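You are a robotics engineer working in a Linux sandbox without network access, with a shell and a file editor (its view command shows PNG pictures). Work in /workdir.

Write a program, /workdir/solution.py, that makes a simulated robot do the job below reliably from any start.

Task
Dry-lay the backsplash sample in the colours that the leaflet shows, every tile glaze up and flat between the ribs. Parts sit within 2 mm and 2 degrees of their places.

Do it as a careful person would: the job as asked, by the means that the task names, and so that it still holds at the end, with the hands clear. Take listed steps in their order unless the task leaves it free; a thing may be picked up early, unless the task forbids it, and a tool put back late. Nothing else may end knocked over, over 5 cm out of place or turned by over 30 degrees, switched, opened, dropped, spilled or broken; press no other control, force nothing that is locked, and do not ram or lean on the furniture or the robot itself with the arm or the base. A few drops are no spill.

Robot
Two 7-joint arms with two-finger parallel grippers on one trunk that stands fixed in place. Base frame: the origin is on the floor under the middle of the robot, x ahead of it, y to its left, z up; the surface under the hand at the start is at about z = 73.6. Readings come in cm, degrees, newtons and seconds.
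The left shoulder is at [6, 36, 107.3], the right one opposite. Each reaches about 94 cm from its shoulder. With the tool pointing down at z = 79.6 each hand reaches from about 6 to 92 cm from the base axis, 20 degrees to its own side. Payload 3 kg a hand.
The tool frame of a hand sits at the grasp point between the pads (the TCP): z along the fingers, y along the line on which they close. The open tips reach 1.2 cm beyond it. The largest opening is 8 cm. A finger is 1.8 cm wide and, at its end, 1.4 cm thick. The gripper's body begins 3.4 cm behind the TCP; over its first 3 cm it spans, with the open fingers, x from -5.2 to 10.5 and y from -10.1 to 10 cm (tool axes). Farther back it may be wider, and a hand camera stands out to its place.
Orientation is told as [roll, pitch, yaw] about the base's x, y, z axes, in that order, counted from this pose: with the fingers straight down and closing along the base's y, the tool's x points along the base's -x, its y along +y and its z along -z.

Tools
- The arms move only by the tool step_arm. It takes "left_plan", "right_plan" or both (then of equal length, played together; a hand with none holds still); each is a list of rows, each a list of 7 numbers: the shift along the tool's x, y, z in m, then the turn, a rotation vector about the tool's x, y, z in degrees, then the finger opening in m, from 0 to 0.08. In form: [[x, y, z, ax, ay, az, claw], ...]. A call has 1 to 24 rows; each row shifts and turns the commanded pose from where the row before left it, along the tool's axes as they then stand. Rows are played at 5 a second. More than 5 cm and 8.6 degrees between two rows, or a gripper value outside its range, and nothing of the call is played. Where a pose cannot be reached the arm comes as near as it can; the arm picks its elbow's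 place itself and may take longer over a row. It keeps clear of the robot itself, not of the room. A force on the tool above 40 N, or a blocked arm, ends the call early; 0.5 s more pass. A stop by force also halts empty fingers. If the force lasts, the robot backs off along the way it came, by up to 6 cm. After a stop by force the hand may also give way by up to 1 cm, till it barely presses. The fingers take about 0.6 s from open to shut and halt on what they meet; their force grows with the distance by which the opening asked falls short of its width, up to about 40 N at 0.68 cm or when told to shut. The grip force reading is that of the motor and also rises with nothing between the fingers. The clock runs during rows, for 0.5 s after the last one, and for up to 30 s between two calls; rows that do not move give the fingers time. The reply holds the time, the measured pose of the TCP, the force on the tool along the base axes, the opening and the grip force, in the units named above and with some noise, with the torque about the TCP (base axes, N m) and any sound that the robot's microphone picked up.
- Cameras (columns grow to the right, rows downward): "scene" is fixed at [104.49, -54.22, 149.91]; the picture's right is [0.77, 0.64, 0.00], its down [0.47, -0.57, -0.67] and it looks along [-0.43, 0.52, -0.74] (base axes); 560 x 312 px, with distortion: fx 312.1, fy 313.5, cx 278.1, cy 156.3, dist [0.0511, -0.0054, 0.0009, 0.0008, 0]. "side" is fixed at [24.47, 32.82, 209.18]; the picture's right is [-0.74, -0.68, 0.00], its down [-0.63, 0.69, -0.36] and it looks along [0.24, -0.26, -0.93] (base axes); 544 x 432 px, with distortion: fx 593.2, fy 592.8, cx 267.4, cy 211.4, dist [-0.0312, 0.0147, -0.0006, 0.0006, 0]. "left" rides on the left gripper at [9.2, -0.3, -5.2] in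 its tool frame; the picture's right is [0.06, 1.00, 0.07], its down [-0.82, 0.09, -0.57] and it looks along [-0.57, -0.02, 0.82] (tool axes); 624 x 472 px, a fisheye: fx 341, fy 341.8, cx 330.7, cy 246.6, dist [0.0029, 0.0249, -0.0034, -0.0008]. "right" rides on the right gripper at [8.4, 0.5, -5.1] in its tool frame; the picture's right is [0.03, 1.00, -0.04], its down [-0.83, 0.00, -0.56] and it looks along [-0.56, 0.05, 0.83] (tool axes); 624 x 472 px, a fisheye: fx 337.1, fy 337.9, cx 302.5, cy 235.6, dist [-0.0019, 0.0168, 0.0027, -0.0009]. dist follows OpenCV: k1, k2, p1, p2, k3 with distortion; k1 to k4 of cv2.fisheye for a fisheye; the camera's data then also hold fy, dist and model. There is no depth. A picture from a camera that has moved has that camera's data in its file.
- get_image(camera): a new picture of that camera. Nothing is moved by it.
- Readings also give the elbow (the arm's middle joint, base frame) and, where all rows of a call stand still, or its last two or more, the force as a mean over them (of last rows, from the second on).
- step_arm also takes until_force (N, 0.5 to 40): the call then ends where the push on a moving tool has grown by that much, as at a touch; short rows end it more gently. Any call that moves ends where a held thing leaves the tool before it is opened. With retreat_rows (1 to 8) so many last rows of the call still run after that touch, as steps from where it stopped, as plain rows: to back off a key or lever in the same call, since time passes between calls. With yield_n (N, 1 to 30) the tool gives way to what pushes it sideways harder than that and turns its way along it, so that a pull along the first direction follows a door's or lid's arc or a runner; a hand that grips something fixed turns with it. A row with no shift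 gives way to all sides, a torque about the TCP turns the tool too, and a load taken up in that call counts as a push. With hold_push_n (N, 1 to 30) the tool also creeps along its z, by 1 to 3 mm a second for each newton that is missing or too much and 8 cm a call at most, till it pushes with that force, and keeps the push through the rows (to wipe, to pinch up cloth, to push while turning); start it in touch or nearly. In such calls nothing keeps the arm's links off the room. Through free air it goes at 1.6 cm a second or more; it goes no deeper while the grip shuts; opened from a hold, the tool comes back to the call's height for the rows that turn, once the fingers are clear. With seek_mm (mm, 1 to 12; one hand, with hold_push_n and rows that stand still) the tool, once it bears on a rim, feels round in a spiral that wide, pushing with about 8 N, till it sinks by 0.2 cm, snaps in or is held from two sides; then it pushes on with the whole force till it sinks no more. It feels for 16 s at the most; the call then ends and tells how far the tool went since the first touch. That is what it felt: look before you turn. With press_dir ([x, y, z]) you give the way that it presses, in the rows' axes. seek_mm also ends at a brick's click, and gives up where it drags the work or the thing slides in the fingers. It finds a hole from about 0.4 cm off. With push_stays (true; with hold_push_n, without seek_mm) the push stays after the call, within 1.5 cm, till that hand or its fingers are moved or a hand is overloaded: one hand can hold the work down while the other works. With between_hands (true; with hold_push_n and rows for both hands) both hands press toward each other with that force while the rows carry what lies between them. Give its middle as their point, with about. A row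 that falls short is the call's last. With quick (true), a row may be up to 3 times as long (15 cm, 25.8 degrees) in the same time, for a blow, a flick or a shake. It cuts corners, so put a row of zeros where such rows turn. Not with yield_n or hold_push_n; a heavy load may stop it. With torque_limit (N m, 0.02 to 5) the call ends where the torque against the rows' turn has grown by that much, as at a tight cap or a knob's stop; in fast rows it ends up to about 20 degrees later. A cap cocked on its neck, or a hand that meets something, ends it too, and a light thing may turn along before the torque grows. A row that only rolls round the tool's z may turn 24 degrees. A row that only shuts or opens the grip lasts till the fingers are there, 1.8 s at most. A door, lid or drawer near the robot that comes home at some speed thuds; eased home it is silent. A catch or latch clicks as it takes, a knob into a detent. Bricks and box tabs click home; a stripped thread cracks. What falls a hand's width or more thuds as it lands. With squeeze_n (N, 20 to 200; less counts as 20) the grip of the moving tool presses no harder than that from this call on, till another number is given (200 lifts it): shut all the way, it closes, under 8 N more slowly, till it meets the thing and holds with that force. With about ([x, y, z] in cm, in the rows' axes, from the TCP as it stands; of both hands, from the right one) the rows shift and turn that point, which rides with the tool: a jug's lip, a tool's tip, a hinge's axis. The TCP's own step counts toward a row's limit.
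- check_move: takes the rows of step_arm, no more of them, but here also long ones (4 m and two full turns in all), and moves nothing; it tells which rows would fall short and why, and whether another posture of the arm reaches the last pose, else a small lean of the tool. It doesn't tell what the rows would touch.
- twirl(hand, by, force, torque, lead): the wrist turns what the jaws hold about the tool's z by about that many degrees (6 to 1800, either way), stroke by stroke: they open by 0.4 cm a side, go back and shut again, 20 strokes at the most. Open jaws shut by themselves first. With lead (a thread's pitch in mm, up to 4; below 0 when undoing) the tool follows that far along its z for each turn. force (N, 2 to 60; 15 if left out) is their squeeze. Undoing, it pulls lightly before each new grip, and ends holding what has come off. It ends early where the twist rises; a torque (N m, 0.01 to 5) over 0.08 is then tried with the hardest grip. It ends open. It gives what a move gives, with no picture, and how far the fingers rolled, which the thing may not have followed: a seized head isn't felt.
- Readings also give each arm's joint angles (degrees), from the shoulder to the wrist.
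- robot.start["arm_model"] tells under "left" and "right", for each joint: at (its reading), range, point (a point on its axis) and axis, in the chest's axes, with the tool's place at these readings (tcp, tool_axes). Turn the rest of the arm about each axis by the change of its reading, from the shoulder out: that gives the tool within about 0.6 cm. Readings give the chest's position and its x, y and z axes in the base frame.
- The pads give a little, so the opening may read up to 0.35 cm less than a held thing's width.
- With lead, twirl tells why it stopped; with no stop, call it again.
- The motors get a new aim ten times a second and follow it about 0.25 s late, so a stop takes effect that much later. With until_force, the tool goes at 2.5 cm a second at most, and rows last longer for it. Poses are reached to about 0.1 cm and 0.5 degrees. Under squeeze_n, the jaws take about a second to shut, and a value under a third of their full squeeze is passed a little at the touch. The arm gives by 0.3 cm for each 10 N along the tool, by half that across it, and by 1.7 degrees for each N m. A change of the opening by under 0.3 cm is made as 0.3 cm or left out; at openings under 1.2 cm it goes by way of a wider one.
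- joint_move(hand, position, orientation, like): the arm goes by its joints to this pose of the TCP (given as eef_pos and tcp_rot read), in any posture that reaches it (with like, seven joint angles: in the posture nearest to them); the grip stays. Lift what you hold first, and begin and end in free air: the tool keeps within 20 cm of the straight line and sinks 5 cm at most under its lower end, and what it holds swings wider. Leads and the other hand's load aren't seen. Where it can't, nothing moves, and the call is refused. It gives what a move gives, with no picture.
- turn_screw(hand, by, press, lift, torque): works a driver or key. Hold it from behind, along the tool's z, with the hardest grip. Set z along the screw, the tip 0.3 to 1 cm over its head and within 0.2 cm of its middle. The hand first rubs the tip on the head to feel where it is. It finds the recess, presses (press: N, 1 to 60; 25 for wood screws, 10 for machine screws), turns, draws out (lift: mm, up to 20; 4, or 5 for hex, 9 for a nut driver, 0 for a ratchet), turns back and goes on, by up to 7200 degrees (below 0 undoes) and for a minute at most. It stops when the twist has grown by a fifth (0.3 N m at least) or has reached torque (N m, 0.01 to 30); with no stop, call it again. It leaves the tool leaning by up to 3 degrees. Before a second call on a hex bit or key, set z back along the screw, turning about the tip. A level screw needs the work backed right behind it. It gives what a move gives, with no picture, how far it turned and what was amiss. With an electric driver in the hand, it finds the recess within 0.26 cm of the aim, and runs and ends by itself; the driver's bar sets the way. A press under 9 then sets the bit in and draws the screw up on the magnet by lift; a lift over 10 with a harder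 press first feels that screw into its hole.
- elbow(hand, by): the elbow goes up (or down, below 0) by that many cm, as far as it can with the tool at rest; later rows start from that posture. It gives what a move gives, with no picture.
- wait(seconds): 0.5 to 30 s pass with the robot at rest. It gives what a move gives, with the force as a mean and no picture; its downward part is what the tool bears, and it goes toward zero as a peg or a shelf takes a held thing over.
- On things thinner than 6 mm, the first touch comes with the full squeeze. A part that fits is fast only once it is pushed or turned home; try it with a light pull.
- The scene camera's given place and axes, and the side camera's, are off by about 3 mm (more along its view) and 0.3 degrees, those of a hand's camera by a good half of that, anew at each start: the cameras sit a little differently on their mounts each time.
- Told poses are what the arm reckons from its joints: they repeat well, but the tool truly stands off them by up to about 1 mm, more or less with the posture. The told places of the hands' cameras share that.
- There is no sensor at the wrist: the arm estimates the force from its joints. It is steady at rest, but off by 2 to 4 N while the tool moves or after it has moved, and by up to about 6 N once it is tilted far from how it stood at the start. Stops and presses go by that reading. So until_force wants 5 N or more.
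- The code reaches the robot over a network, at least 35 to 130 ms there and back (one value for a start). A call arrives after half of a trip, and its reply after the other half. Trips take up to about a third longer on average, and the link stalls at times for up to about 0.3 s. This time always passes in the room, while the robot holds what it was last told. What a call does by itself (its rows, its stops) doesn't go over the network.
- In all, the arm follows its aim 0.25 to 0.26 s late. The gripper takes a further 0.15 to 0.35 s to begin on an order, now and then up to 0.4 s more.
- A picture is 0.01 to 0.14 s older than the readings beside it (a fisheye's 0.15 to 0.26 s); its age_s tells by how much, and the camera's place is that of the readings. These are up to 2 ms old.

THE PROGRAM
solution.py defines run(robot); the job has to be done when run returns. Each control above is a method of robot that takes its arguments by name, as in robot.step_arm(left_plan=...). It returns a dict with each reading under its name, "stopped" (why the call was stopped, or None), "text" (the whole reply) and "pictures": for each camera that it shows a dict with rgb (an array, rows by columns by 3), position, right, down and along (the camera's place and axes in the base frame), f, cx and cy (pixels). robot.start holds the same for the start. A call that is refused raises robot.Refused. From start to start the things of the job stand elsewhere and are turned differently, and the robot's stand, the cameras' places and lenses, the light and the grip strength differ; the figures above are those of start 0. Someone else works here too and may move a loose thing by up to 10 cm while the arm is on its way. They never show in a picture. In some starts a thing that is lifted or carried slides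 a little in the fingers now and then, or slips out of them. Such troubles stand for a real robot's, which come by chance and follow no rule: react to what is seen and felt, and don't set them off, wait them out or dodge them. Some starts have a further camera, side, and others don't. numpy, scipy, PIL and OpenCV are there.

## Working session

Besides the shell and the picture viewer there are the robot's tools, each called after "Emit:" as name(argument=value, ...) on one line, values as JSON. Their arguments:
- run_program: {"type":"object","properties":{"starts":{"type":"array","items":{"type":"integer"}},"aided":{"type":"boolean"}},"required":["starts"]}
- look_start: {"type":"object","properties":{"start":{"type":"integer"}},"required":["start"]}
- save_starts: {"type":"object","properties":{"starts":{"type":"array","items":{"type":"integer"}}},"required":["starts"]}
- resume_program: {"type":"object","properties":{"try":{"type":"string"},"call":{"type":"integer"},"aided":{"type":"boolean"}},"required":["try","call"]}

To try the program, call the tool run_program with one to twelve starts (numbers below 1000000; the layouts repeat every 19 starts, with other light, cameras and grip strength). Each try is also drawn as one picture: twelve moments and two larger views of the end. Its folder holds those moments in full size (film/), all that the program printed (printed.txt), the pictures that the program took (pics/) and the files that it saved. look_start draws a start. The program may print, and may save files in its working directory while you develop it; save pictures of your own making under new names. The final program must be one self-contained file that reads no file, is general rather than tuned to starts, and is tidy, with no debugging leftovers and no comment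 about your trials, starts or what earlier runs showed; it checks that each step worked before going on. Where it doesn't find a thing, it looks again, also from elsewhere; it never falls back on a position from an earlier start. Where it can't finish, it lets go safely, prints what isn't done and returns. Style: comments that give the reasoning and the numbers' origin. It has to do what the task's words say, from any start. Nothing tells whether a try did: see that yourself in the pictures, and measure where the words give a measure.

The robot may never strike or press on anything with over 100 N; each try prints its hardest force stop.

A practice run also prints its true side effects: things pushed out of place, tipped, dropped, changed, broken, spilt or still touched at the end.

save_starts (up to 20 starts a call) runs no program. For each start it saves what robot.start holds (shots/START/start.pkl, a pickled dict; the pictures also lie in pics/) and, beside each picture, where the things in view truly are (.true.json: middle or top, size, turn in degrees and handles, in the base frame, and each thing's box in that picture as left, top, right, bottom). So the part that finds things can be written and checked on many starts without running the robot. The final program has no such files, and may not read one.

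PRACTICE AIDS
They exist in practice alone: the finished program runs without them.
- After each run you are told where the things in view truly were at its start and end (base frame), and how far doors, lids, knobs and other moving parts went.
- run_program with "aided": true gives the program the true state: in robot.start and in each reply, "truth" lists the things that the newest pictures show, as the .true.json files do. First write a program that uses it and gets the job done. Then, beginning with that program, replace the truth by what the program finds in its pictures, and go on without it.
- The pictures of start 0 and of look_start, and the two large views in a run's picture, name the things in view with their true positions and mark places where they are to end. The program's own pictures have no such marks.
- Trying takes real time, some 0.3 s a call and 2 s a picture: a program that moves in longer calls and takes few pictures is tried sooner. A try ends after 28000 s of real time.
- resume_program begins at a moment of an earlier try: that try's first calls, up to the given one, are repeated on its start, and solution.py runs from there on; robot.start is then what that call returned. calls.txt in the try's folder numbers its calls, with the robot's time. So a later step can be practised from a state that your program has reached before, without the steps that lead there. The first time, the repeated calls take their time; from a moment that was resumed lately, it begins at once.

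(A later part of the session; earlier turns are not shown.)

Emit:
run_program(starts=[5,6,7,15], aided=true)

```text
start 5: the program crashed; ended at 1933 s after 614 calls; force stops 0; side effects: none; picture: runs/017_start5/film.png
truly, at the start (base frame, cm): black border tile middle [79.4, -14.2, 75.3], turned 108.0 degrees; black border tile middle [79.6, -2.2, 75.3], turned -127.0 degrees; black border tile middle [79.8, 12.6, 75.3], turned -106.0 degrees; green oblong tile middle [73.6, 19.6, 75.3], turned 174.0 degrees; white oblong tile middle [69.8, -26.3, 75.3], turned 176.0 degrees; yellow square tile middle [59.8, -34.2, 75.3], turned -173.0 degrees; white oblong tile middle [56.8, -25.8, 75.3], turned -178.0 degrees; green oblong tile middle [61.3, 22.2, 75.3], turned -9.0 degrees; white oblong tile middle [60.6, 30.2, 75.3], turned -18.0 degrees; green oblong tile middle [69.5, -19.5, 75.3], turned -9.0 degrees; blue square tile middle [68.8, 35.6, 75.3], turned 113.0 degrees; green oblong tile middle [73.7, 29.1, 75.3], turned -178.0 degrees; white oblong tile middle [56.3, -19.3, 75.3], turned -180.0 degrees; red border tile middle [77.7, -30.4, 75.3], turned 92.0 degrees; red border tile middle [81.9, 29.4, 75.3], turned 78.0 degrees; ribbed backer board middle [63.8, 0.9, 75.5], turned -95.0 degrees
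truly, at the end (base frame, cm): black border tile middle [73.3, 10.1, 76.5], turned 85.0 degrees; black border tile middle [72.4, 0.1, 76.5], turned -95.0 degrees; black border tile middle [66.9, 10.2, 76.9], turned -108.0 degrees; green oblong tile middle [73.6, 19.6, 75.3], turned 174.0 degrees; white oblong tile middle [69.8, -26.3, 75.3], turned 176.0 degrees; yellow square tile middle [47.1, 8.3, 74.1], turned -95.0 degrees; white oblong tile middle [56.8, -25.8, 75.3], turned -178.0 degrees; green oblong tile middle [61.3, 22.2, 75.3], turned -9.0 degrees; white oblong tile middle [60.6, 30.2, 75.3], turned -18.0 degrees; green oblong tile middle [69.5, -19.5, 75.3], turned -9.0 degrees; blue square tile middle [68.8, 35.6, 75.3], turned 113.0 degrees; green oblong tile middle [73.7, 29.1, 75.3], turned -178.0 degrees; white oblong tile middle [56.3, -19.3, 75.3], turned -180.0 degrees; red border tile middle [77.7, -30.4, 75.3], turned 92.0 degrees; red border tile middle [82.0, 29.4, 75.3], turned 78.0 degrees; orange crew t-shirt middle [58.1, -55.6, 77.9], its own corners (two of the hem, then the upper outer ends) [[48.7, -55.5, 73.9], [59.2, -53.9, 73.7], [48.9, -67.7, 74.8], [51.7, -49.0, 73.7]], the middle of its top edge [68.8, -59.7, 74.0], 12% lying open
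lack): the black tile is not where it was.
Tile 2 (black): INJECTED DROP.
Tile 3 (black): INJECTED DROP.
Tile 4 (yellow): INJECTED DROP.
Tile 4 (yellow): the tile does not go down between its neighbours.
Tile 4 (yellow): the hand met something on its way.
Tile 4 (yellow): the hand met something on its way.
Tile 4 (yellow): the tile does not go down between its neighbours.
Traceback (most recent call last):
  File "solution.py", line 1654, in run
    try: _run(R)
         ~~~~^^^
  File "solution.py", line 1562, in run
    job.work()
    ~~~~~~~~^^
  File "solution.py", line 1548, in work
    self.fill(pocket)
    ~~~~~~~~~^^^^^^^^
  File "solution.py", line 1608, in g
    r=f(self,*a,**k)
  File "solution.py", line 1608, in g
    r=f(self,*a,**k)
  File "solution.py", line 1522, in fill
    self.advance(pocket)
    ~~~~~~~~~~~~^^^^^^^^
  File "solution.py", line 1608, in g
    r=f(self,*a,**k)
  File "solution.py", line 1488, in advance
    elif kind == 'lay' and self.pick(how[0]):
                           ~~~~~~~~~^^^^^^^^
  File "solution.py", line 1608, in g
    r=f(self,*a,**k)
  File "solution.py", line 1322, in pick
    self.confirm(arm, tile, tile.pose @ grip.hold)
    ~~~~~~~~~~~~^^^^^^^^^^^^^^^^^^^^^^^^^^^^^^^^^^
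  File "solution.py", line 1285, in confirm
    views = [self.look_from(arm, tool.shifted(5 * UP))]
             ~~~~~~~~~~~~~~^^^^^^^^^^^^^^^^^^^^^^^^^^^
  File "solution.py", line 1167, in look_from
    self.travel(arm, arm.nearest(pose), OPEN)
    ~~~~~~~~~~~^^^^^^^^^^^^^^^^^^^^^^^^^^^^^^
  File "solution.py", line 1164, in travel
    self.cross(arm, goal, opening)
    ~~~~~~~~~~^^^^^^^^^^^^^^^^^^^^
  File "solution.py", line 1675, in _cross2
    return _cross(s,arm,goal,opening)
  File "solution.py", line 1147, in cross
    stopped = arm.move(start_back, end_back, end, step=2 if self.held else 4, opening=opening)
  File "solution.py", line 851, in move
    reply = self.robot.step_arm(**{self.name + '_plan': rows[first:first + 24]}, **options)
  File "solution.py", line 1582, in call
    if len(s.log)>_MAXCALLS or _tm.time()-_T0>7200 or _tm.process_time()>900: raise RuntimeError('watchdog')
                                                                              ^^^^^^^^^^^^^^^^^^^^^^^^^^^^^^
RuntimeError: watchdog

start 6: the program ran to its end; ended at 2610 s after 1202 calls; force stops 1, the hardest at 40 N; side effects: none; picture: runs/017_start6/film.png
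truly, at the start (base frame, cm): black border tile middle [79.6, -9.5, 75.7], turned 138.0 degrees; black border tile middle [79.2, -0.7, 75.7], turned -62.0 degrees; black border tile middle [77.5, 16.1, 75.7], turned 63.0 degrees; green oblong tile middle [67.5, 21.3, 75.7], turned -167.0 degrees; white oblong tile middle [67.4, 28.1, 75.7], turned 10.0 degrees; yellow square tile middle [58.7, 34.7, 75.7], turned 149.0 degrees; white oblong tile middle [59.6, -27.1, 75.7], turned -171.0 degrees; green oblong tile middle [54.8, 20.5, 75.7], turned -166.0 degrees; white oblong tile middle [72.3, -26.5, 75.7], turned 166.0 degrees; green oblong tile middle [58.1, -18.9, 75.7], turned -178.0 degrees; blue square tile middle [66.4, -32.9, 75.7], turned -125.0 degrees; green oblong tile middle [54.2, 27.5, 75.7], turned 179.0 degrees; white oblong tile middle [70.9, -19.4, 75.7], turned 3.0 degrees; red border tile middle [81.2, -25.7, 75.7], turned 88.0 degrees; red border tile middle [76.1, 30.8, 75.7], turned -79.0 degrees; ribbed backer board middle [62.6, 0.6, 76.0], turned -87.0 degrees
truly, at the end (base frame, cm): black border tile middle [71.2, 1.1, 76.9], turned -86.0 degrees; black border tile middle [71.8, -8.6, 76.9], turned -87.0 degrees; black border tile middle [70.6, 10.8, 76.9], turned 93.0 degrees; green oblong tile middle [65.2, -1.7, 76.9], turned -177.0 degrees; white oblong tile middle [64.3, 12.9, 76.9], turned 3.0 degrees; yellow square tile middle [62.2, 7.9, 76.9], turned 3.0 degrees; white oblong tile middle [58.0, -4.6, 76.9], turned -87.0 degrees; green oblong tile middle [67.2, 5.8, 76.9], turned 93.0 degrees; white oblong tile middle [68.1, -8.9, 76.9], turned -87.0 degrees; green oblong tile middle [60.9, -11.7, 76.9], turned -177.0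 degrees; blue square tile middle [63.0, -6.7, 76.9], turned -177.0 degrees; green oblong tile middle [57.2, 10.1, 76.9], turned 93.0 degrees; white oblong tile middle [60.0, 2.9, 76.9], turned 3.0 degrees; red border tile middle [53.6, 7.4, 76.9], turned 93.0 degrees; red border tile middle [47.9, -1.1, 74.6], turned -87.0 degrees; orange crew t-shirt middle [65.2, -56.1, 78.4], its own corners (two of the hem, then the upper outer ends) [[55.9, -57.4, 74.3], [66.1, -54.2, 74.2], [57.9, -69.4, 75.2], [57.9, -50.6, 74.1]], the middle of its top edge [76.3, -58.6, 74.5], 12% lying open
Tile 1 (black): INJECTED DROP.
Tile 2 (black): INJECTED DROP.
Tile 2 (black): the tile slipped out of the fingers.
Tile 3 (black): INJECTED DROP.
Tile 3 (black): the black tile is not where it was.
Tile 3 (black): the black tile is not where it was.
Tile 4 (yellow): INJECTED DROP.
Tile 5 (green): INJECTED DROP.
Tile 5 (green): the tile slipped out of the fingers.
Tile 6 (white): INJECTED DROP.
Tile 7 (green): INJECTED DROP.
Tile 8 (white): INJECTED DROP.
Tile 9 (blue): INJECTED DROP.
Tile 10 (green): INJECTED DROP.
Tile 11 (white): INJECTED DROP.
Tile 11 (white): the tile slipped out of the fingers.
Tile 12 (green): INJECTED DROP.
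Tile 13 (white): INJECTED DROP.
Tile 14 (red): the tile slipped out of the fingers.
Tile 14 (red): the tile slipped out of the fingers.
Tile 15 (red): no red tile can be got at.
Tile 15 (red): no red tile can be got at.
Tile 15 (red): the red tile is not between the fingers.
Tile 15 (red): no red tile can be got at.
Tile 15 (red): no red tile can be got at.
Not done: Tile 15 (red).

start 7: the program ran to its end; ended at 1756 s after 1034 calls; force stops 0; side effects: none; picture: runs/017_start7/film.png
truly, at the start (base frame, cm): black border tile middle [79.7, -13.3, 76.5], turned -134.0 degrees; black border tile middle [78.9, -2.7, 76.5], turned 87.0 degrees; black border tile middle [81.4, 13.0, 76.5], turned 118.0 degrees; green oblong tile middle [56.6, -26.6, 76.5], turned 9.0 degrees; white oblong tile middle [68.0, -27.7, 76.5], turned 166.0 degrees; yellow square tile middle [69.2, 34.6, 76.5], turned 55.0 degrees; white oblong tile middle [76.0, 25.1, 76.5], turned -17.0 degrees; green oblong tile middle [61.1, 21.7, 76.5], turned -8.0 degrees; white oblong tile middle [72.5, 19.5, 76.5], turned 165.0 degrees; green oblong tile middle [71.6, -19.9, 76.5], turned 165.0 degrees; blue square tile middle [61.7, -33.4, 76.5], turned -47.0 degrees; green oblong tile middle [60.9, 29.8, 76.5], turned 171.0 degrees; white oblong tile middle [58.4, -18.7, 76.5], turned -174.0 degrees; red border tile middle [77.5, -29.0, 76.5], turned 50.0 degrees; red border tile middle [84.0, 25.0, 76.5], turned 87.0 degrees; ribbed backer board middle [64.9, 0.5, 76.7], turned -95.0 degrees
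truly, at the end (base frame, cm): black border tile middle [70.6, -12.1, 78.1], turned -111.0 degrees; black border tile middle [73.4, -0.3, 77.7], turned 85.0 degrees; black border tile middle [74.2, 9.4, 77.7], turned 84.0 degrees; green oblong tile middle [61.3, -11.3, 77.7], turned -5.0 degrees; white oblong tile middle [59.7, -3.9, 77.7], turned -95.0 degrees; yellow square tile middle [65.5, 7.7, 77.7], turned 85.0 degrees; white oblong tile middle [76.0, 25.1, 76.5], turned -17.0 degrees; green oblong tile middle [70.2, 4.8, 77.7], turned -95.0 degrees; white oblong tile middle [68.4, 12.4, 77.7], turned 175.0 degrees; green oblong tile middle [67.1, -2.1, 77.7], turned 175.0 degrees; blue square tile middle [64.2, -6.8, 77.7], turned -5.0 degrees; green oblong tile middle [61.0, 10.6, 77.7], turned 85.0 degrees; white oblong tile middle [62.7, 3.1, 77.7], turned 175.0 degrees; red border tile middle [57.1, 8.5, 77.7], turned 85.0 degrees; red border tile middle [55.8, -6.0, 77.7], turned 85.0 degrees; orange crew t-shirt middle [58.9, -56.0, 79.2], its own corners (two of the hem, then the upper outer ends) [[49.5, -55.9, 75.1], [60.0, -54.2, 75.0], [49.7, -68.0, 76.0], [52.6, -49.4, 74.9]], the middle of its top edge [69.5, -60.1, 75.3], 12% lying open
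Tile 1 (black): INJECTED DROP.
Tile 2 (black): INJECTED DROP.
Tile 2 (black): the black tile leaves the fingers no room.
Tile 2 (black): the black tile leaves the fingers no room.
Tile 2 (black): the black tile leaves the fingers no room.
Tile 2 (black): the black tile leaves the fingers no room.
Tile 2 (black): the black tile leaves the fingers no room.
Tile 3 (black): the black tile is not between the fingers.
Tile 3 (black): the black tile is not between the fingers.
Tile 3 (black): INJECTED DROP.
Tile 3 (black): the black tile is not where it was.
Tile 3 (black): the black tile is not where it was.
Tile 3 (black): the black tile is not where it was.
Tile 3 (black): the black tile is not where it was.
Tile 3 (black): the black tile is not where it was.
Tile 4 (yellow): INJECTED DROP.
Tile 5 (green): INJECTED DROP.
Tile 6 (white): INJECTED DROP.
Tile 7 (green): INJECTED DROP.
Tile 8 (white): INJECTED DROP.
Tile 8 (white): the tile slipped out of the fingers.
Tile 9 (blue): INJECTED DROP.
Tile 10 (green): INJECTED DROP.
Tile 11 (white): the black tile is not where it was.
Tile 11 (white): the black tile is not where it was.
Tile 11 (white): the black tile is not where it was.
Tile 11 (white): the black tile is not where it was.
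Tile 11 (white): the black tile is not where it was.
Tile 11 (white): the black tile is not where it was.
Tile 11 (white): the black tile is not where it was.
Tile 11 (white): the black tile is not where it was.
Tile 12 (green): INJECTED DROP.
Tile 13 (white): INJECTED DROP.
Tile 14 (red): INJECTED DROP.
Tile 15 (red): INJECTED DROP.
Tile 3 (black): the black tile is not where it was.
Tile 3 (black): the black tile is not where it was.
Tile 3 (black): the black tile is not where it was.
Tile 3 (black): the black tile is not where it was.
Tile 3 (black): the black tile is not where it was.
Not done: Tile 3 (black), Tile 11 (white).

start 15: the program ran to its end; ended at 1917 s after 1012 calls; force stops 0; side effects: none; picture: runs/017_start15/film.png
truly, at the start (base frame, cm): black border tile middle [83.7, -14.1, 76.0], turned -80.0 degrees; black border tile middle [84.7, -0.1, 76.0], turned -120.0 degrees; black border tile middle [83.4, 10.3, 76.0], turned 129.0 degrees; green oblong tile middle [62.8, 23.9, 76.0], turned 175.0 degrees; white oblong tile middle [76.2, -30.1, 76.0], turned -163.0 degrees; yellow square tile middle [69.0, 31.2, 76.0], turned -59.0 degrees; white oblong tile middle [62.4, 17.2, 76.0], turned 1.0 degrees; green oblong tile middle [62.5, -25.0, 76.0], turned -1.0 degrees; white oblong tile middle [74.3, -22.3, 76.0], turned 177.0 degrees; green oblong tile middle [74.4, 23.2, 76.0], turned 172.0 degrees; blue square tile middle [69.8, -37.2, 76.0], turned -150.0 degrees; green oblong tile middle [63.4, -31.6, 76.0], turned 8.0 degrees; white oblong tile middle [73.5, 17.0, 76.0], turned 171.0 degrees; red border tile middle [84.6, -32.6, 76.0], turned -92.0 degrees; red border tile middle [85.4, 22.3, 76.0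], turned 87.0 degrees; ribbed backer board middle [68.4, -3.0, 76.3], turned -89.0 degrees
truly, at the end (base frame, cm): black border tile middle [77.2, -12.5, 77.2], turned -89.0 degrees; black border tile middle [76.9, -2.8, 77.2], turned -89.0 degrees; black border tile middle [76.7, 7.0, 77.2], turned 91.0 degrees; green oblong tile middle [73.1, 2.1, 77.2], turned 91.0 degrees; white oblong tile middle [73.5, -12.6, 77.2], turned -89.0 degrees; yellow square tile middle [68.2, 4.3, 77.2], turned -179.0 degrees; white oblong tile middle [70.6, 9.3, 77.2], turned -178.0 degrees; green oblong tile middle [70.9, -5.3, 77.2], turned 2.0 degrees; white oblong tile middle [65.9, -0.6, 77.2], turned -179.0 degrees; green oblong tile middle [63.4, 6.7, 77.2], turned 91.0 degrees; blue square tile middle [68.6, -10.2, 77.2], turned 91.0 degrees; green oblong tile middle [66.3, -15.2, 77.2], turned 1.0 degrees; white oblong tile middle [63.7, -8.0, 77.2], turned 91.0 degrees; red border tile middle [59.7, 4.1, 77.2], turned -89.0 degrees; red border tile middle [60.1, -10.5, 77.2], turned 91.0 degrees; orange crew t-shirt middle [69.0, -59.7, 78.7], its own corners (two of the hem, then the upper outer ends) [[59.7, -60.7, 74.6], [70.0, -57.9, 74.5], [61.3, -72.8, 75.5], [62.0, -53.9, 74.4]], the middle of its top edge [80.1, -62.6, 74.8], 12% lying open
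Tile 1 (black): INJECTED DROP.
Tile 2 (black): INJECTED DROP.
Tile 2 (black): the black tile is not between the fingers.
Tile 3 (black): no black tile can be got at.
Tile 3 (black): the black tile is not where it was.
Tile 3 (black): no black tile can be got at.
Tile 3 (black): the black tile is not where it was.
Tile 3 (black): no black tile can be got at.
Tile 3 (black): no black tile can be got at.
Tile 3 (black): no black tile can be got at.
Tile 3 (black): no black tile can be got at.
Tile 4 (yellow): INJECTED DROP.
Tile 5 (green): INJECTED DROP.
Tile 6 (white): INJECTED DROP.
Tile 6 (white): the white tile leaves the fingers no room.
Tile 7 (green): INJECTED DROP.
Tile 8 (white): INJECTED DROP.
Tile 9 (blue): INJECTED DROP.
Tile 10 (green): INJECTED DROP.
Tile 11 (white): INJECTED DROP.
Tile 12 (green): INJECTED DROP.
Tile 13 (white): INJECTED DROP.
Tile 14 (red): INJECTED DROP.
Tile 15 (red): INJECTED DROP.
Tile 3 (black): INJECTED DROP.
Tile 3 (black): the black tile leaves the fingers no room.
All tiles are laid and checked.
```

```bash
cd /workdir && cd dev && python bench.py 017_start5 017_start6 017_start7 017_start15 015_start2 011_start14; ls ../tmp/cases | wc -l; cd ..; for s in 5 7 15; do echo "== $s"; awk '/FILL Tile 4/{exit} /TRUTH|SAY|locate|^ plan|fit pick/' runs/017_start$s/detail.txt | cut -c1-118 | sed 's/  */ /g; s/Tile . (black): the black tile//; s/hold.*//' | uniq | head -$([ $s = 7 ] && echo 52 || echo 32) | tail -n +6; done
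```

```text
120
== 5
 plan slide left bla [78.31 12.72 75.88] y59 t38 lean 0 [ 1. -0.09 -0.57]
 locate black 0.6 -0.3 -0.0 2.2 -0.4 1.6 sup 1.00 n 39 [78.36 12.76 75.85] 61.1
 plan slide left bla [79.35 12.67 75.29] y61 t40 lean 0 [-0.89 0.46 0.02]
 locate black -7.2 15.5 -3.0 -9.3 1.6 5.8 sup 0.46 n 39 [77.8 12.69 76.06] 68.2
 locate black -7.9 -3.0 2.3 -39.9 0.7 4.7 sup 0.41 n 78 [79.32 11.8 75.28] 66.4
SAY  is not where it was.
TRUTH black [14.01 12.93 -0.13] yaw -113 tilt 90 | err 0.12 yaw -113 tilt 0
 plan fetch right bla [ 79.49 -14.28 75.32] y107 t0 
 locate black 1.1 -0.0 -0.3 -0.0 0.0 -0.0 sup 1.00 n 31 [ 79.46 -14.18 75.29] 107.3
 fit pick black 0.9 -0.3 -0.2 0.0 -0.0 0.1 sup 0.89 n 19 sd [0.18 0.19 0.35]
 plan lay left bla [48.07 2.19 74.17] y85 t0 
 locate black -1.6 0.2 -0.2 -0.0 -0.0 -0.1 sup 0.92 n 31 [48.04 2.02 74.15] 84.9
 fit pick black -0.0 -0.6 -0.1 -0.0 0.0 0.7 sup 1.00 n 19 sd [0.23 0.14 0.23]
 plan slide right bla [79.7 -2.25 75.29] y52 t0 lean 10 [-1.39 -2.66 0.02]
 locate black 0.6 0.3 -0.3 0.0 -0.1 -0.3 sup 0.98 n 42 [79.71 -2.19 75.26] 52.1
 plan lay right bla [78.32 -4.85 75.28] y52 t0 
 locate black 0.7 1.1 0.1 -0.1 0.1 -0.3 sup 0.83 n 26 [78.28 -4.72 75.29] 51.7
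 fit pick black 0.8 -0.2 -0.2 0.0 -0.4 0.2 sup 1.00 n 18 sd [0.23 0.17 0.29]
SAY Tile 2 (black): INJECTED DROP.
TRUTH black [13.96 12.95 -0.13] yaw -113 tilt 90 | err 0.12 yaw -113 tilt 0
 plan slide right bla [76.42 -5.66 75.32] y83 t0 lean 0 [ 1. -0.09 -0.01]
 locate black 1.4 -0.4 -0.3 0.0 0.0 -0.2 sup 0.98 n 36 [76.48 -5.53 75.29] 82.9
 plan lay right bla [77.48 -5.63 75.28] y83 t0 
 locate black -0.2 0.9 0.1 -0.0 -0.0 -1.1 sup 0.88 n 31 [77.39 -5.63 75.29] 81.8
 fit pick black 0.9 0.1 -0.0 0.0 -0.2 -0.2 sup 0.95 n 19 sd [0.23 0.14 0.24]
 plan fetch left blaSIDE [78.98 12.43 75.85] y-113 t0 
 locate black 0.4 -0.5 0.2 -0.1 -0.0 -0.0 sup 1.00 n 28 [78.92 12.41 75.87] -113.4
== 7
SAY Tile 1 (black): INJECTED DROP.
TRUTH black [ 5.58 12.24 0.98] yaw 92 tilt 0 | err 0.11 yaw 92 tilt 0
 plan lay left bla [71.7 12.21 78.16] y92 t0 
 locate black -0.3 1.4 -0.2 -0.0 -0.0 -0.2 sup 0.79 n 31 [71.56 12.18 78.14] 91.8
 locate black -0.3 1.5 -0.2 -0.0 -0.1 -0.3 sup 0.78 n 62 [71.55 12.17 78.13] 91.7
 fit pick black -0.6 -0.7 -0.1 -0.0 -0.0 0.6 sup 0.79 n 19 sd [0.27 0.17 0.27]
 plan slide right bla [79.02 -2.78 76.49] y87 t0 lean 5 [-0.93 -1.77 0.02]
 locate black 1.0 0.9 0.1 0.0 0.0 -0.1 sup 0.98 n 39 [78.94 -2.67 76.5 ] 86.5
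 plan lay right bla [78.01 -4.44 76.52] y87 t0 
 locate black 0.3 -0.3 0.1 -0.1 -0.1 -0.3 sup 1.00 n 20 [78.04 -4.42 76.53] 86.2
 fit pick black 0.9 -0.1 -0.0 -0.0 -0.2 -0.0 sup 1.00 n 19 sd [0.2 0.13 0.22]
SAY Tile 2 (black): INJECTED DROP.
TRUTH black [ 6.98 -3.59 0.98] yaw 86 tilt 0 | err 0.13 yaw 86 tilt 0
 plan lay right bla [71.54 -3.89 78.19] y86 t0 
 locate black 0.4 -0.7 -0.3 -0.1 -0.1 -1.2 sup 0.82 n 31 [71.62 -3.85 78.16] 84.5
SAY  leaves the fingers no room.
TRUTH black [ 6.98 -3.62 0.98] yaw 86 tilt 0 | err 0.12 yaw 86 tilt 0
 plan lay right bla [71.55 -3.86 78.18] y86 t0 
 locate black 0.7 -0.7 -0.2 -0.1 -0.0 -1.3 sup 0.82 n 31 [71.63 -3.8 78.16] 84.5
SAY  leaves the fingers no room.
TRUTH black [ 6.96 -3.62 0.98] yaw 86 tilt 0 | err 0.12 yaw 86 tilt 0
 plan lay right bla [71.56 -3.86 78.18] y86 t0 
 locate black 0.6 -0.6 -0.2 -0.1 -0.0 -1.1 sup 0.82 n 31 [71.63 -3.81 78.16] 84.6
SAY  leaves the fingers no room.
TRUTH black [ 6.96 -3.6 0.98] yaw 86 tilt 0 | err 0.14 yaw 86 tilt 0
 plan lay right bla [71.56 -3.89 78.19] y86 t0 
 locate black 0.9 -0.8 -0.3 -0.1 0.0 -1.1 sup 0.81 n 31 [71.65 -3.8 78.16] 84.6
SAY  leaves the fingers no room.
TRUTH black [ 6.96 -3.61 0.98] yaw 86 tilt 0 | err 0.12 yaw 86 tilt 0
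 plan lay right bla [71.51 -3.85 78.21] y86 t0 
 locate black 0.6 -1.1 -0.6 -0.1 -0.0 -1.2 sup 0.82 n 31 [71.63 -3.8 78.15] 84.7
SAY  leaves the fingers no room.
TRUTH black [ 6.97 -3.61 0.98] yaw 86 tilt 0 | err 0.11 yaw 86 tilt 0
 plan lay right bla [71.54 -3.84 78.2 ] y86 t0 
 locate black 0.8 -0.8 -0.3 -0.1 -0.1 -1.1 sup 0.83 n 31 [71.62 -3.77 78.16] 84.7
 fit pick black 1.1 -0.1 -0.1 0.0 -0.1 -0.3 sup 0.91 n 19 sd [0.2 0.13 0.22]
 plan slide right bla [ 79.78 -13.39 76.47] y46 t0 lean 0 [-1.76 0.94 0.05]
 locate black 0.1 1.1 0.2 0.0 -0.2 -0.1 sup 0.99 n 42 [ 79.71 -13.3 76.49] 45.9
 plan lay right bla [ 77.95 -12.36 76.54] y46 t0 
 locate black -3.4 1.1 6.3 4.4 4.3 -1.4 sup 0.90 n 19 [ 77.63 -12.53 77.16] 44.3
 fit pick black -0.9 0.4 -0.0 -0.0 -0.0 0.5 sup 0.67 n 13 sd [0.27 0.33 0.57]
SAY  is not between the fingers.
 plan lay right bla [ 78.01 -12.5 76.51] y46 t0 
 locate black -2.6 2.5 5.8 9.1 3.8 -1.4 sup 0.88 n 19 [ 77.65 -12.51 77.09] 43.9
 plan fetch right bla [ 77.65 -12.51 77.09] y44 t10 
 locate black 0.2 -0.7 -0.2 -1.3 -0.6 0.3 sup 0.95 n 19 [ 77.71 -12.54 77.05] 44.4
 fit pick black -0.9 0.1 -0.0 -0.0 -0.0 0.3 sup 0.70 n 11 sd [0.31 0.44 0.7 ]
== 15
 locate black 0.2 -0.2 -0.2 -0.0 -0.0 0.0 sup 0.79 n 31 [83.45 10.27 76.01] 128.3
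 locate black 0.2 -0.2 -0.4 -0.0 0.1 -0.0 sup 0.64 n 51 [83.45 10.27 75.99] 128.3
 fit pick black -1.8 -0.3 0.0 -0.0 0.0 0.4 sup 0.87 n 17 sd [0.45 0.34 0.63]
 plan lay left bla [52.58 8.62 74.9 ] y91 t0 
 locate black 1.7 0.0 -0.3 0.0 -0.0 -0.2 sup 0.91 n 31 [52.57 8.8 74.86] 91.1
 fit pick black -0.3 -0.1 -0.0 0.0 -0.0 0.0 sup 0.95 n 18 sd [0.27 0.19 0.33]
 plan slide right bla [84.72 -0.21 75.98] y60 t0 lean 30 [-0.72 0.69 0.03]
 locate black 0.7 1.3 0.0 -0.0 -0.0 -0.0 sup 0.98 n 25 [84.64 -0.08 75.99] 60.2
 plan fetch right bla [83.92 0.61 76.02] y60 t0 
 locate black -0.3 -0.8 -0.2 0.0 0.1 -0.2 sup 1.00 n 20 [83.98 0.55 76. ] 60.0
 fit pick black 1.4 -0.0 -0.1 0.0 0.1 0.0 sup 1.00 n 14 sd [0.79 0.16 0.24]
SAY Tile 2 (black): INJECTED DROP.
TRUTH black [-1.13 6.62 0.98] yaw -107 tilt 0 | err 0.05 yaw 73 tilt 0
 plan lay right bla [67.11 3.57 77.65] y73 t0 
 locate black 0.9 -0.8 -0.1 -0.0 0.1 -0.2 sup 0.75 n 31 [67.21 3.63 77.64] 73.1
 locate black 1.0 -0.5 -0.4 -0.0 0.1 0.3 sup 0.72 n 60 [67.19 3.65 77.6 ] 73.5
 fit pick black 0.2 -0.3 -0.1 0.0 -0.1 0.6 sup 0.58 n 14 sd [0.32 0.31 0.58]
SAY  is not between the fingers.
TRUTH black [-1.04 6.63 0.98] yaw -106 tilt 0 | err 0.07 yaw 73 tilt 0
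 plan lay right bla [67.2 3.54 77.64] y73 t0 
 locate black 0.8 -0.8 -0.0 -0.0 0.0 -0.1 sup 0.75 n 31 [67.3 3.6 77.64] 73.3
 locate black 0.9 -0.6 -0.4 -0.0 0.1 0.4 sup 0.71 n 62 [67.28 3.62 77.61] 73.7
 fit pick black 0.1 -0.2 -0.2 0.0 -0.1 0.0 sup 0.69 n 14 sd [0.32 0.31 0.68]
SAY Tile 3 (black): no black tile can be got at.
TRUTH black [-12.82 -1.32 -1.72] yaw -91 tilt 0 | err 1.04 yaw 93 tilt 48
 plan slide right bla [56. -4.62 75.87] y93 t48 lean 0 [1.29 0.01 1.05]
 locate black 2.1 4.0 1.4 3.6 -1.6 -3.2 sup 0.76 n 17 [55.62 -4.42 75.66] 88.3
```

```bash
cd /workdir; wc -l src/*.py; cat src/a_geometry.py src/b_things.py
```

```text
  164 src/a_geometry.py
  179 src/b_things.py
  171 src/c_vision.py
  253 src/d_finding.py
  130 src/e_arm.py
  194 src/f_planning.py
  479 src/g_job.py
 1570 total
"""Dry-lay the backsplash sample.

Lengths are in cm, angles in degrees and forces in N throughout.
"""
import itertools
from collections import Counter
from contextlib import suppress
from dataclasses import dataclass, replace

import cv2
import numpy as np
from scipy.ndimage import gaussian_filter1d
from scipy.optimize import linprog, minimize
from scipy.spatial.transform import Rotation

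# ------------------------------------------------------------------ the kit
# The kit's proportions, measured by camera and fingertip and given here for a
# pitch of 5 cm.  Its real size differs by some percent, so all of them are
# multiplied by the scale that is measured at the start.
PITCH = 5.0
JOINT = 0.3                    # a tile is this much smaller than its cells
THICK = 1.15                   # a tile's thickness
GLAZE = 0.31                   # the glaze reaches this far down a tile's side
ROUND = 0.15                   # radius of the glaze's edge
RIB_WIDTH, RIB_HEIGHT = 0.14, 0.5
SLAB = (21.3, 31.3, 1.2)       # the backer board without its ribs
BASE = (32.3, 76.9, 1.15)      # the plank that carries board and loose tiles
BASE_AHEAD = 4.35              # from the board's middle to the plank's
CLEATS = [((x * 11.25, 0), (1.0, 7.5, 0.75)) for x in (1, -1)] + \
         [((0, y * 16.25), (5.6, 1.0, 0.75)) for y in (1, -1)]

# Length and width in pitches of the tiles of each colour.
CELLS = {'black': (2, 0.5), 'red': (3, 0.5), 'green': (2, 1), 'white': (2, 1),
         'yellow': (1, 1), 'blue': (1, 1)}

# The pockets as (x, y, length, width, turn), in pitches from the board's
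# middle, x away from the robot and y to its left, grouped as the leaflet's
# steps group them: far border, left pinwheel, right pinwheel, near border.
STEPS = [
    [(1.75, 2, 2, 0.5, 90), (1.75, 0, 2, 0.5, 90), (1.75, -2, 2, 0.5, 90)],
    [(0, 1.5, 1, 1, 0), (1, 1, 2, 1, 90), (0.5, 2.5, 2, 1, 0), (-1, 2, 2, 1, 90), (-0.5, 0.5, 2, 1, 0)],
    [(0, -1.5, 1, 1, 0), (0.5, -0.5, 2, 1, 0), (1, -2, 2, 1, 90), (-0.5, -2.5, 2, 1, 0), (-1, -1, 2, 1, 90)],
    [(-1.75, 1.5, 3, 0.5, 90), (-1.75, -1.5, 3, 0.5, 90)],
]
POCKETS = [pocket for step in STEPS for pocket in step]

UP = np.array([0.0, 0.0, 1.0])
SIDEWAYS = np.array([[0, 1], [0, -1], [1, 0], [-1, 0]])


# ----------------------------------------------------------------- geometry
def turn(x=0.0, y=0.0, z=0.0):
    """Rotation matrix of a rotation vector."""
    return cv2.Rodrigues(np.radians([x, y, z]).astype(float))[0]


def turn_vector(matrix):
    return Rotation.from_matrix(matrix).as_rotvec(degrees=True)


def unit(v):
    return v / (np.linalg.norm(v, axis=-1, keepdims=True) + 1e-12)


def ramp(value, zero, one):
    """A soft threshold: 0 at `zero`, rising to 1 at `one`."""
    return np.clip((value - zero) / (one - zero), 0, 1)


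def joined(parts):
    """Several tuples of arrays as one tuple of longer arrays."""
    return tuple(np.concatenate(arrays) for arrays in zip(*parts))


class Pose:
    """A frame: its origin p and its axes, the columns of R."""

    def __init__(self, p=(0, 0, 0), R=np.eye(3)):
        self.p, self.R = np.array(p, float), R

    def __matmul__(self, other):
        return Pose(self.place(other.p), self.R @ other.R)

    def inverse(self):
        return Pose(-self.p @ self.R, self.R.T)

    def place(self, points):
        return np.asarray(points) @ self.R.T + self.p

    def local(self, points):
        return (np.asarray(points) - self.p) @ self.R

    def nudged(self, x):
        """Shifted by x[:3] and turned by x[3:6] along its own axes."""
        return self @ Pose(x[:3], turn(*x[3:6]))

    def shifted(self, by):
        return Pose(self.p + by, self.R)

    def at_height(self, z):
        return Pose([*self.p[:2], z], self.R)

    @property
    def tilt(self):
        return np.degrees(np.arccos(min(1.0, abs(self.R[2, 2]))))

    @property
    def yaw(self):
        return np.degrees(np.arctan2(-self.R[0, 1], self.R[1, 1]))


@dataclass(eq=False)
class Box:
    pose: Pose
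    half: np.ndarray

    def corners(self):
        return self.pose.place(np.array(list(itertools.product((1, -1), repeat=3))) * self.half)

    def distance(self, points):
        """How far points are outside the box; below 0 inside it."""
        out = abs(self.pose.local(points)) - self.half
        return np.linalg.norm(np.maximum(out, 0), axis=-1) + np.minimum(out.max(-1), 0)

    def entry(self, start, end, grow=0.0):
        """The share of each way from start to end at which it enters the box, else inf."""
        a, b = self.pose.local(start), self.pose.local(end)
        half, way = self.half + grow, b - a + 1e-9
        one, other = (-half - a) / way, (half - a) / way
        first, last = np.minimum(one, other).max(-1), np.maximum(one, other).min(-1)
        return np.where((first < last) & (last > 0) & (first < 1), first, np.inf)


def span_box(frame, low, high):
    """The box between two corners that are given in a frame."""
    low, high = np.array(low, float), np.array(high, float)
    return Box(frame @ Pose((low + high) / 2), abs(high - low) / 2)


def heights(boxes, points, grow=0.0):
    """Height of the highest of the boxes, widened by `grow`, over or under each point."""
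    top = np.array(points, float)
    top[..., 2] = 200.0
    share = np.min([box.entry(top, top - 200 * UP, np.array([grow, grow, 0])) for box in boxes], 0)
    return 200.0 * (1 - np.minimum(share, 1))


def lattice(low, high, cell):
    """A grid of points in the plane z = 0; x grows with the rows and y with the columns."""
    xs, ys = (np.linspace(a, b, round((b - a) / cell) + 1) for a, b in zip(low, high))
    return np.stack(np.meshgrid(xs, ys, 0.0, indexing='ij'), -1)[:, :, 0]


def outline(half, spacing, corner):
    """Points along a rectangle's sides, `corner` clear of its ends, with outward normals."""
    points, normals = [], []
    for axis, sign in itertools.product((0, 1), (1, -1)):
        length = half[1 - axis] - corner
        for along in np.linspace(-length, length, max(3, int(2 * length / spacing) + 1)):
            normals.append(sign * np.eye(3)[axis])
            points.append(normals[-1] * half[axis] + along * np.eye(3)[1 - axis])
    return np.array(points), np.array(normals)


# ------------------------------------------------------ the tiles and board
# Colours are compared as "tints": (log brightness, log red/green, log
# green/blue).  A camera's exposure and colour cast only add a constant to
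# these, so the difference of two tints in one picture is free of both.
# These are the tints of the glazes, the bare clay and the board less the plank's.
TINT = {'black': (-1.05, 0.0, -0.13), 'white': (0.48, -0.07, -0.15), 'red': (-0.5, 0.85, -0.02),
        'green': (-0.52, -0.62, 0.09), 'yellow': (0.05, 0.13, 0.92), 'blue': (-0.38, -0.38, -0.8),
        'clay': (-0.6, 0.4, 0.15), 'board': (0.0, -0.14, -0.19)}


def tint(rgb):
    r, g, b = np.moveaxis(np.asarray(rgb) + 8.0, -1, 0)    # + 8 calms the grain in the dark
    return np.stack([np.log((r + g + b) / 3), np.log(r / g), np.log(g / b)], -1)


def likeness(tints, colour):
    """How much like this colour, from 0 to 1.  Gloss only pales a glaze, so its hue decides."""
    light, chroma = tints[..., 0], tints[..., 1:] - TINT['white'][1:]
    strength = np.linalg.norm(chroma, axis=-1)
    if colour == 'white':
        return ramp(light, 0.12, 0.3) * ramp(strength, 0.22, 0.12)
    if colour == 'black':
        return ramp(light, -0.3, -0.6) * ramp(strength, 0.36, 0.24)
    pure = np.subtract(TINT[colour], TINT['white'])[1:]
    return ramp(strength / np.linalg.norm(pure), 0.25, 0.5) * ramp(unit(chroma) @ unit(pure), 0.85, 0.95)


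# Which way the glaze looks in a tile's axes, by the face that is up.
GLAZE_WAY = {'glaze': UP, 'back': -UP, 'side': np.array([0.0, 1.0, 0.0])}


@dataclass(eq=False)
class Tile(Box):
    """Its x runs along its length, its z out of the face that is up."""
    colour: str
    face: str = 'glaze'

    def moved(self, pose):
        return replace(self, pose=pose)

    @property
    def top_colour(self):
        return self.colour if self.face == 'glaze' else 'clay'

    def edges(self, eye, laid=False):
        """Edges that show from `eye` (own axes): points, directions and changes of tint.

        Each change is the one met on crossing the edge out of the tile.  Of a
        laid tile only the far edges are sharp; the near ones are in the joint's shade.
        """
        points, normals = outline(self.half, *((PITCH, 0.8) if laid else (0.8, 0.55)))
        top, foot, along = points + self.half[2] * UP, points - self.half[2] * UP, np.cross(UP, normals)
        glaze, clay, way = np.array(TINT[self.colour]), np.array(TINT['clay']), GLAZE_WAY[self.face]

        def outward(spots):
            # What lies beyond a surface of middling brightness may be lighter or darker.
            glazed = spots @ way > self.half @ abs(way) - GLAZE
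            return -np.where(glazed[:, None], glaze * [self.colour in ('black', 'white'), 1, 1], clay * [0, 1, 1])

        sight = unit(eye - top)
        facing = (sight * normals).sum(1)
        # A side that faces away ends where the line of sight grazes the rounding.
        grazed = top + ROUND * (unit(np.cross(along, sight)) - normals - UP)
        parts = [(grazed, facing < -0.02, outward(grazed))]
        if not laid:
            seam = {'glaze': (top - GLAZE * UP, facing > 0.05, clay - glaze),
                    'back': (foot + GLAZE * UP, facing > 0.05, glaze - clay),
                    'side': (top - GLAZE * normals, normals @ way > 0.5, glaze - clay)}
            parts += [seam[self.face], (foot, facing > 0.15, outward(foot))]
        return joined((p[use], along[use], np.broadcast_to(change, p.shape)[use]) for p, use, change in parts)


@dataclass(eq=False)
class Board:
    """Its origin is the middle of the pockets' floor; `laid` maps pockets to colours."""
    pose: Pose
    scale: float
    laid: dict

    def moved(self, pose):
        return replace(self, pose=pose)

    def tile(self, colour, pose, face='glaze'):
        length, width = np.array(CELLS[colour]) * PITCH - JOINT
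        size = (length, THICK, width) if face == 'side' else (length, width, THICK)
        return Tile(pose, np.array(size) * self.scale / 2, colour, face)

    def seat(self, pocket):
        """The pose of a tile that lies in the middle of this pocket."""
        x, y, _, _, yaw = pocket
        return self.pose @ Pose(np.array([x * PITCH, y * PITCH, THICK / 2]) * self.scale, turn(z=yaw))

    def laid_tiles(self):
        return [self.tile(colour, self.seat(pocket)) for pocket, colour in self.laid.items()]

    def block(self, middle, size, foot):
        half = np.array(size) * self.scale / 2
        return Box(self.pose @ Pose(np.array([*middle, foot]) * self.scale + half[2] * UP), half)

    @property
    def plank(self):
        return self.block((BASE_AHEAD, 0), BASE, -SLAB[2] - BASE[2])

    def solids(self, each_rib=False):
        """Table, plank, cleats, board and laid tiles; the ribs singly or as one block."""
        boxes = [self.block((0, 0), (300, 300, 1), -SLAB[2] - BASE[2] - 1), self.plank,
                 self.block((0, 0), SLAB, -SLAB[2])]
        boxes += [self.block(middle, size, -SLAB[2]) for middle, size in CLEATS]
        spans = rib_lines() if each_rib else [np.array([[-2, -3], [2, 3]]) * PITCH]
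        boxes += [self.block((a + b) / 2, (*(abs(b - a) + RIB_WIDTH), RIB_HEIGHT), 0) for a, b in spans]
        return boxes + self.laid_tiles()

    def edges(self, eye):
        """As Tile.edges: where a rib's light top meets its dark wall, and the laid tiles' edges.

        A laid tile has play, so it gets few points and the ribs outweigh it.
        """
        walls = [outline(np.array([2, 3]) * PITCH + RIB_WIDTH / 2, 1.0, 0.7)]
        for x, y, length, width, yaw in POCKETS:
            frame = Pose([x * PITCH, y * PITCH, 0], turn(z=yaw))
            points, normals = outline((np.array([length, width]) * PITCH - RIB_WIDTH) / 2, 1.0, 0.6)
            walls.append((frame.place(points), -normals @ frame.R.T))
        points, normals = joined(walls)
        points = (points + RIB_HEIGHT * UP) * self.scale
        use = (unit(eye - points) * normals).sum(1) > 0.03
        on_rim = np.arange(len(points)) < len(walls[0][0])
        parts = []
        for tile in self.moved(Pose()).laid_tiles():
            # A tile hides its pocket's walls and shades the outer rib beside it.
            use &= tile.distance(points + 0.5 * np.where(on_rim[:, None], -normals, normals)) > 0
            spots, along, change = tile.edges(tile.pose.local(eye), laid=True)
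            parts.append((tile.pose.place(spots), along @ tile.pose.R.T, change))
        ribs = points[use], np.cross(UP, normals[use]), np.tile([-1.0, 0, 0], (use.sum(), 1))
        return joined([ribs] + parts)


def pocket_corners(pocket, share=1.0):
    """Corners of a pocket's cells, or of their inner share, on a board of scale 1."""
    x, y, length, width, yaw = pocket
    half = np.array((width, length) if yaw else (length, width)) * share / 2
    return (np.array([x, y]) + half * [[1, 1], [1, -1], [-1, -1], [-1, 1]]) * PITCH


def rib_lines():
    return [pair for corners in map(pocket_corners, POCKETS)
            for pair in zip(corners, np.roll(corners, 1, 0))]


# ---------------------------------------------------------------- the hand
# From the robot's data sheet, in tool axes.
OPEN = 8.0
TIP = 1.22                     # the fingertips' reach beyond the TCP
FINGER_WIDTH, FINGER_THICK = 1.8, 1.4
BODY_BEHIND, BODY_SPAN = 3.4, 10.1
DOWN = np.diag([-1.0, 1.0, -1.0])      # the tool's axes at roll = pitch = yaw = 0


def hand_boxes(tool, gap):
    """The parts of a hand that its own camera sees: body, finger roots and pads."""
    boxes = [span_box(tool, (-2.2, -BODY_SPAN, -12), (2.2, BODY_SPAN, -BODY_BEHIND))]
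    for side in (1, -1):
        inner = side * gap / 2
        boxes.append(span_box(tool, (-1.1, inner + side * 0.8, -BODY_BEHIND), (1.1, inner + side * 2.6, -0.7)))
        boxes.append(span_box(tool, (-FINGER_WIDTH / 2, inner, -0.7),
                              (FINGER_WIDTH / 2, inner + side * FINGER_THICK, TIP)))
    return boxes


def hand_points(gap, margin):
    """Points on the hand's underside, in tool axes; `margin` widens the fingers."""
    half = np.array([FINGER_WIDTH / 2, FINGER_THICK]) + margin
    pad = lattice((-half[0], gap / 2), (half[0], gap / 2 + half[1]), 0.5).reshape(-1, 3)
    finger = np.vstack([pad + TIP * UP, pad + 0.4 * UP, pad + [0, 0.6, -0.7]])
    # The body and the camera's bracket keep half a centimetre clear.
    body = lattice((-3.5, -BODY_SPAN - 0.5), (3.5, BODY_SPAN + 0.5), 1.8).reshape(-1, 3)
    bracket = lattice((3.5, -2.5), (11.5, 2.5), 1.8).reshape(-1, 3)
    return np.vstack([finger, finger * [1, -1, 1], np.vstack([body, bracket]) - (BODY_BEHIND - 0.4) * UP])
```

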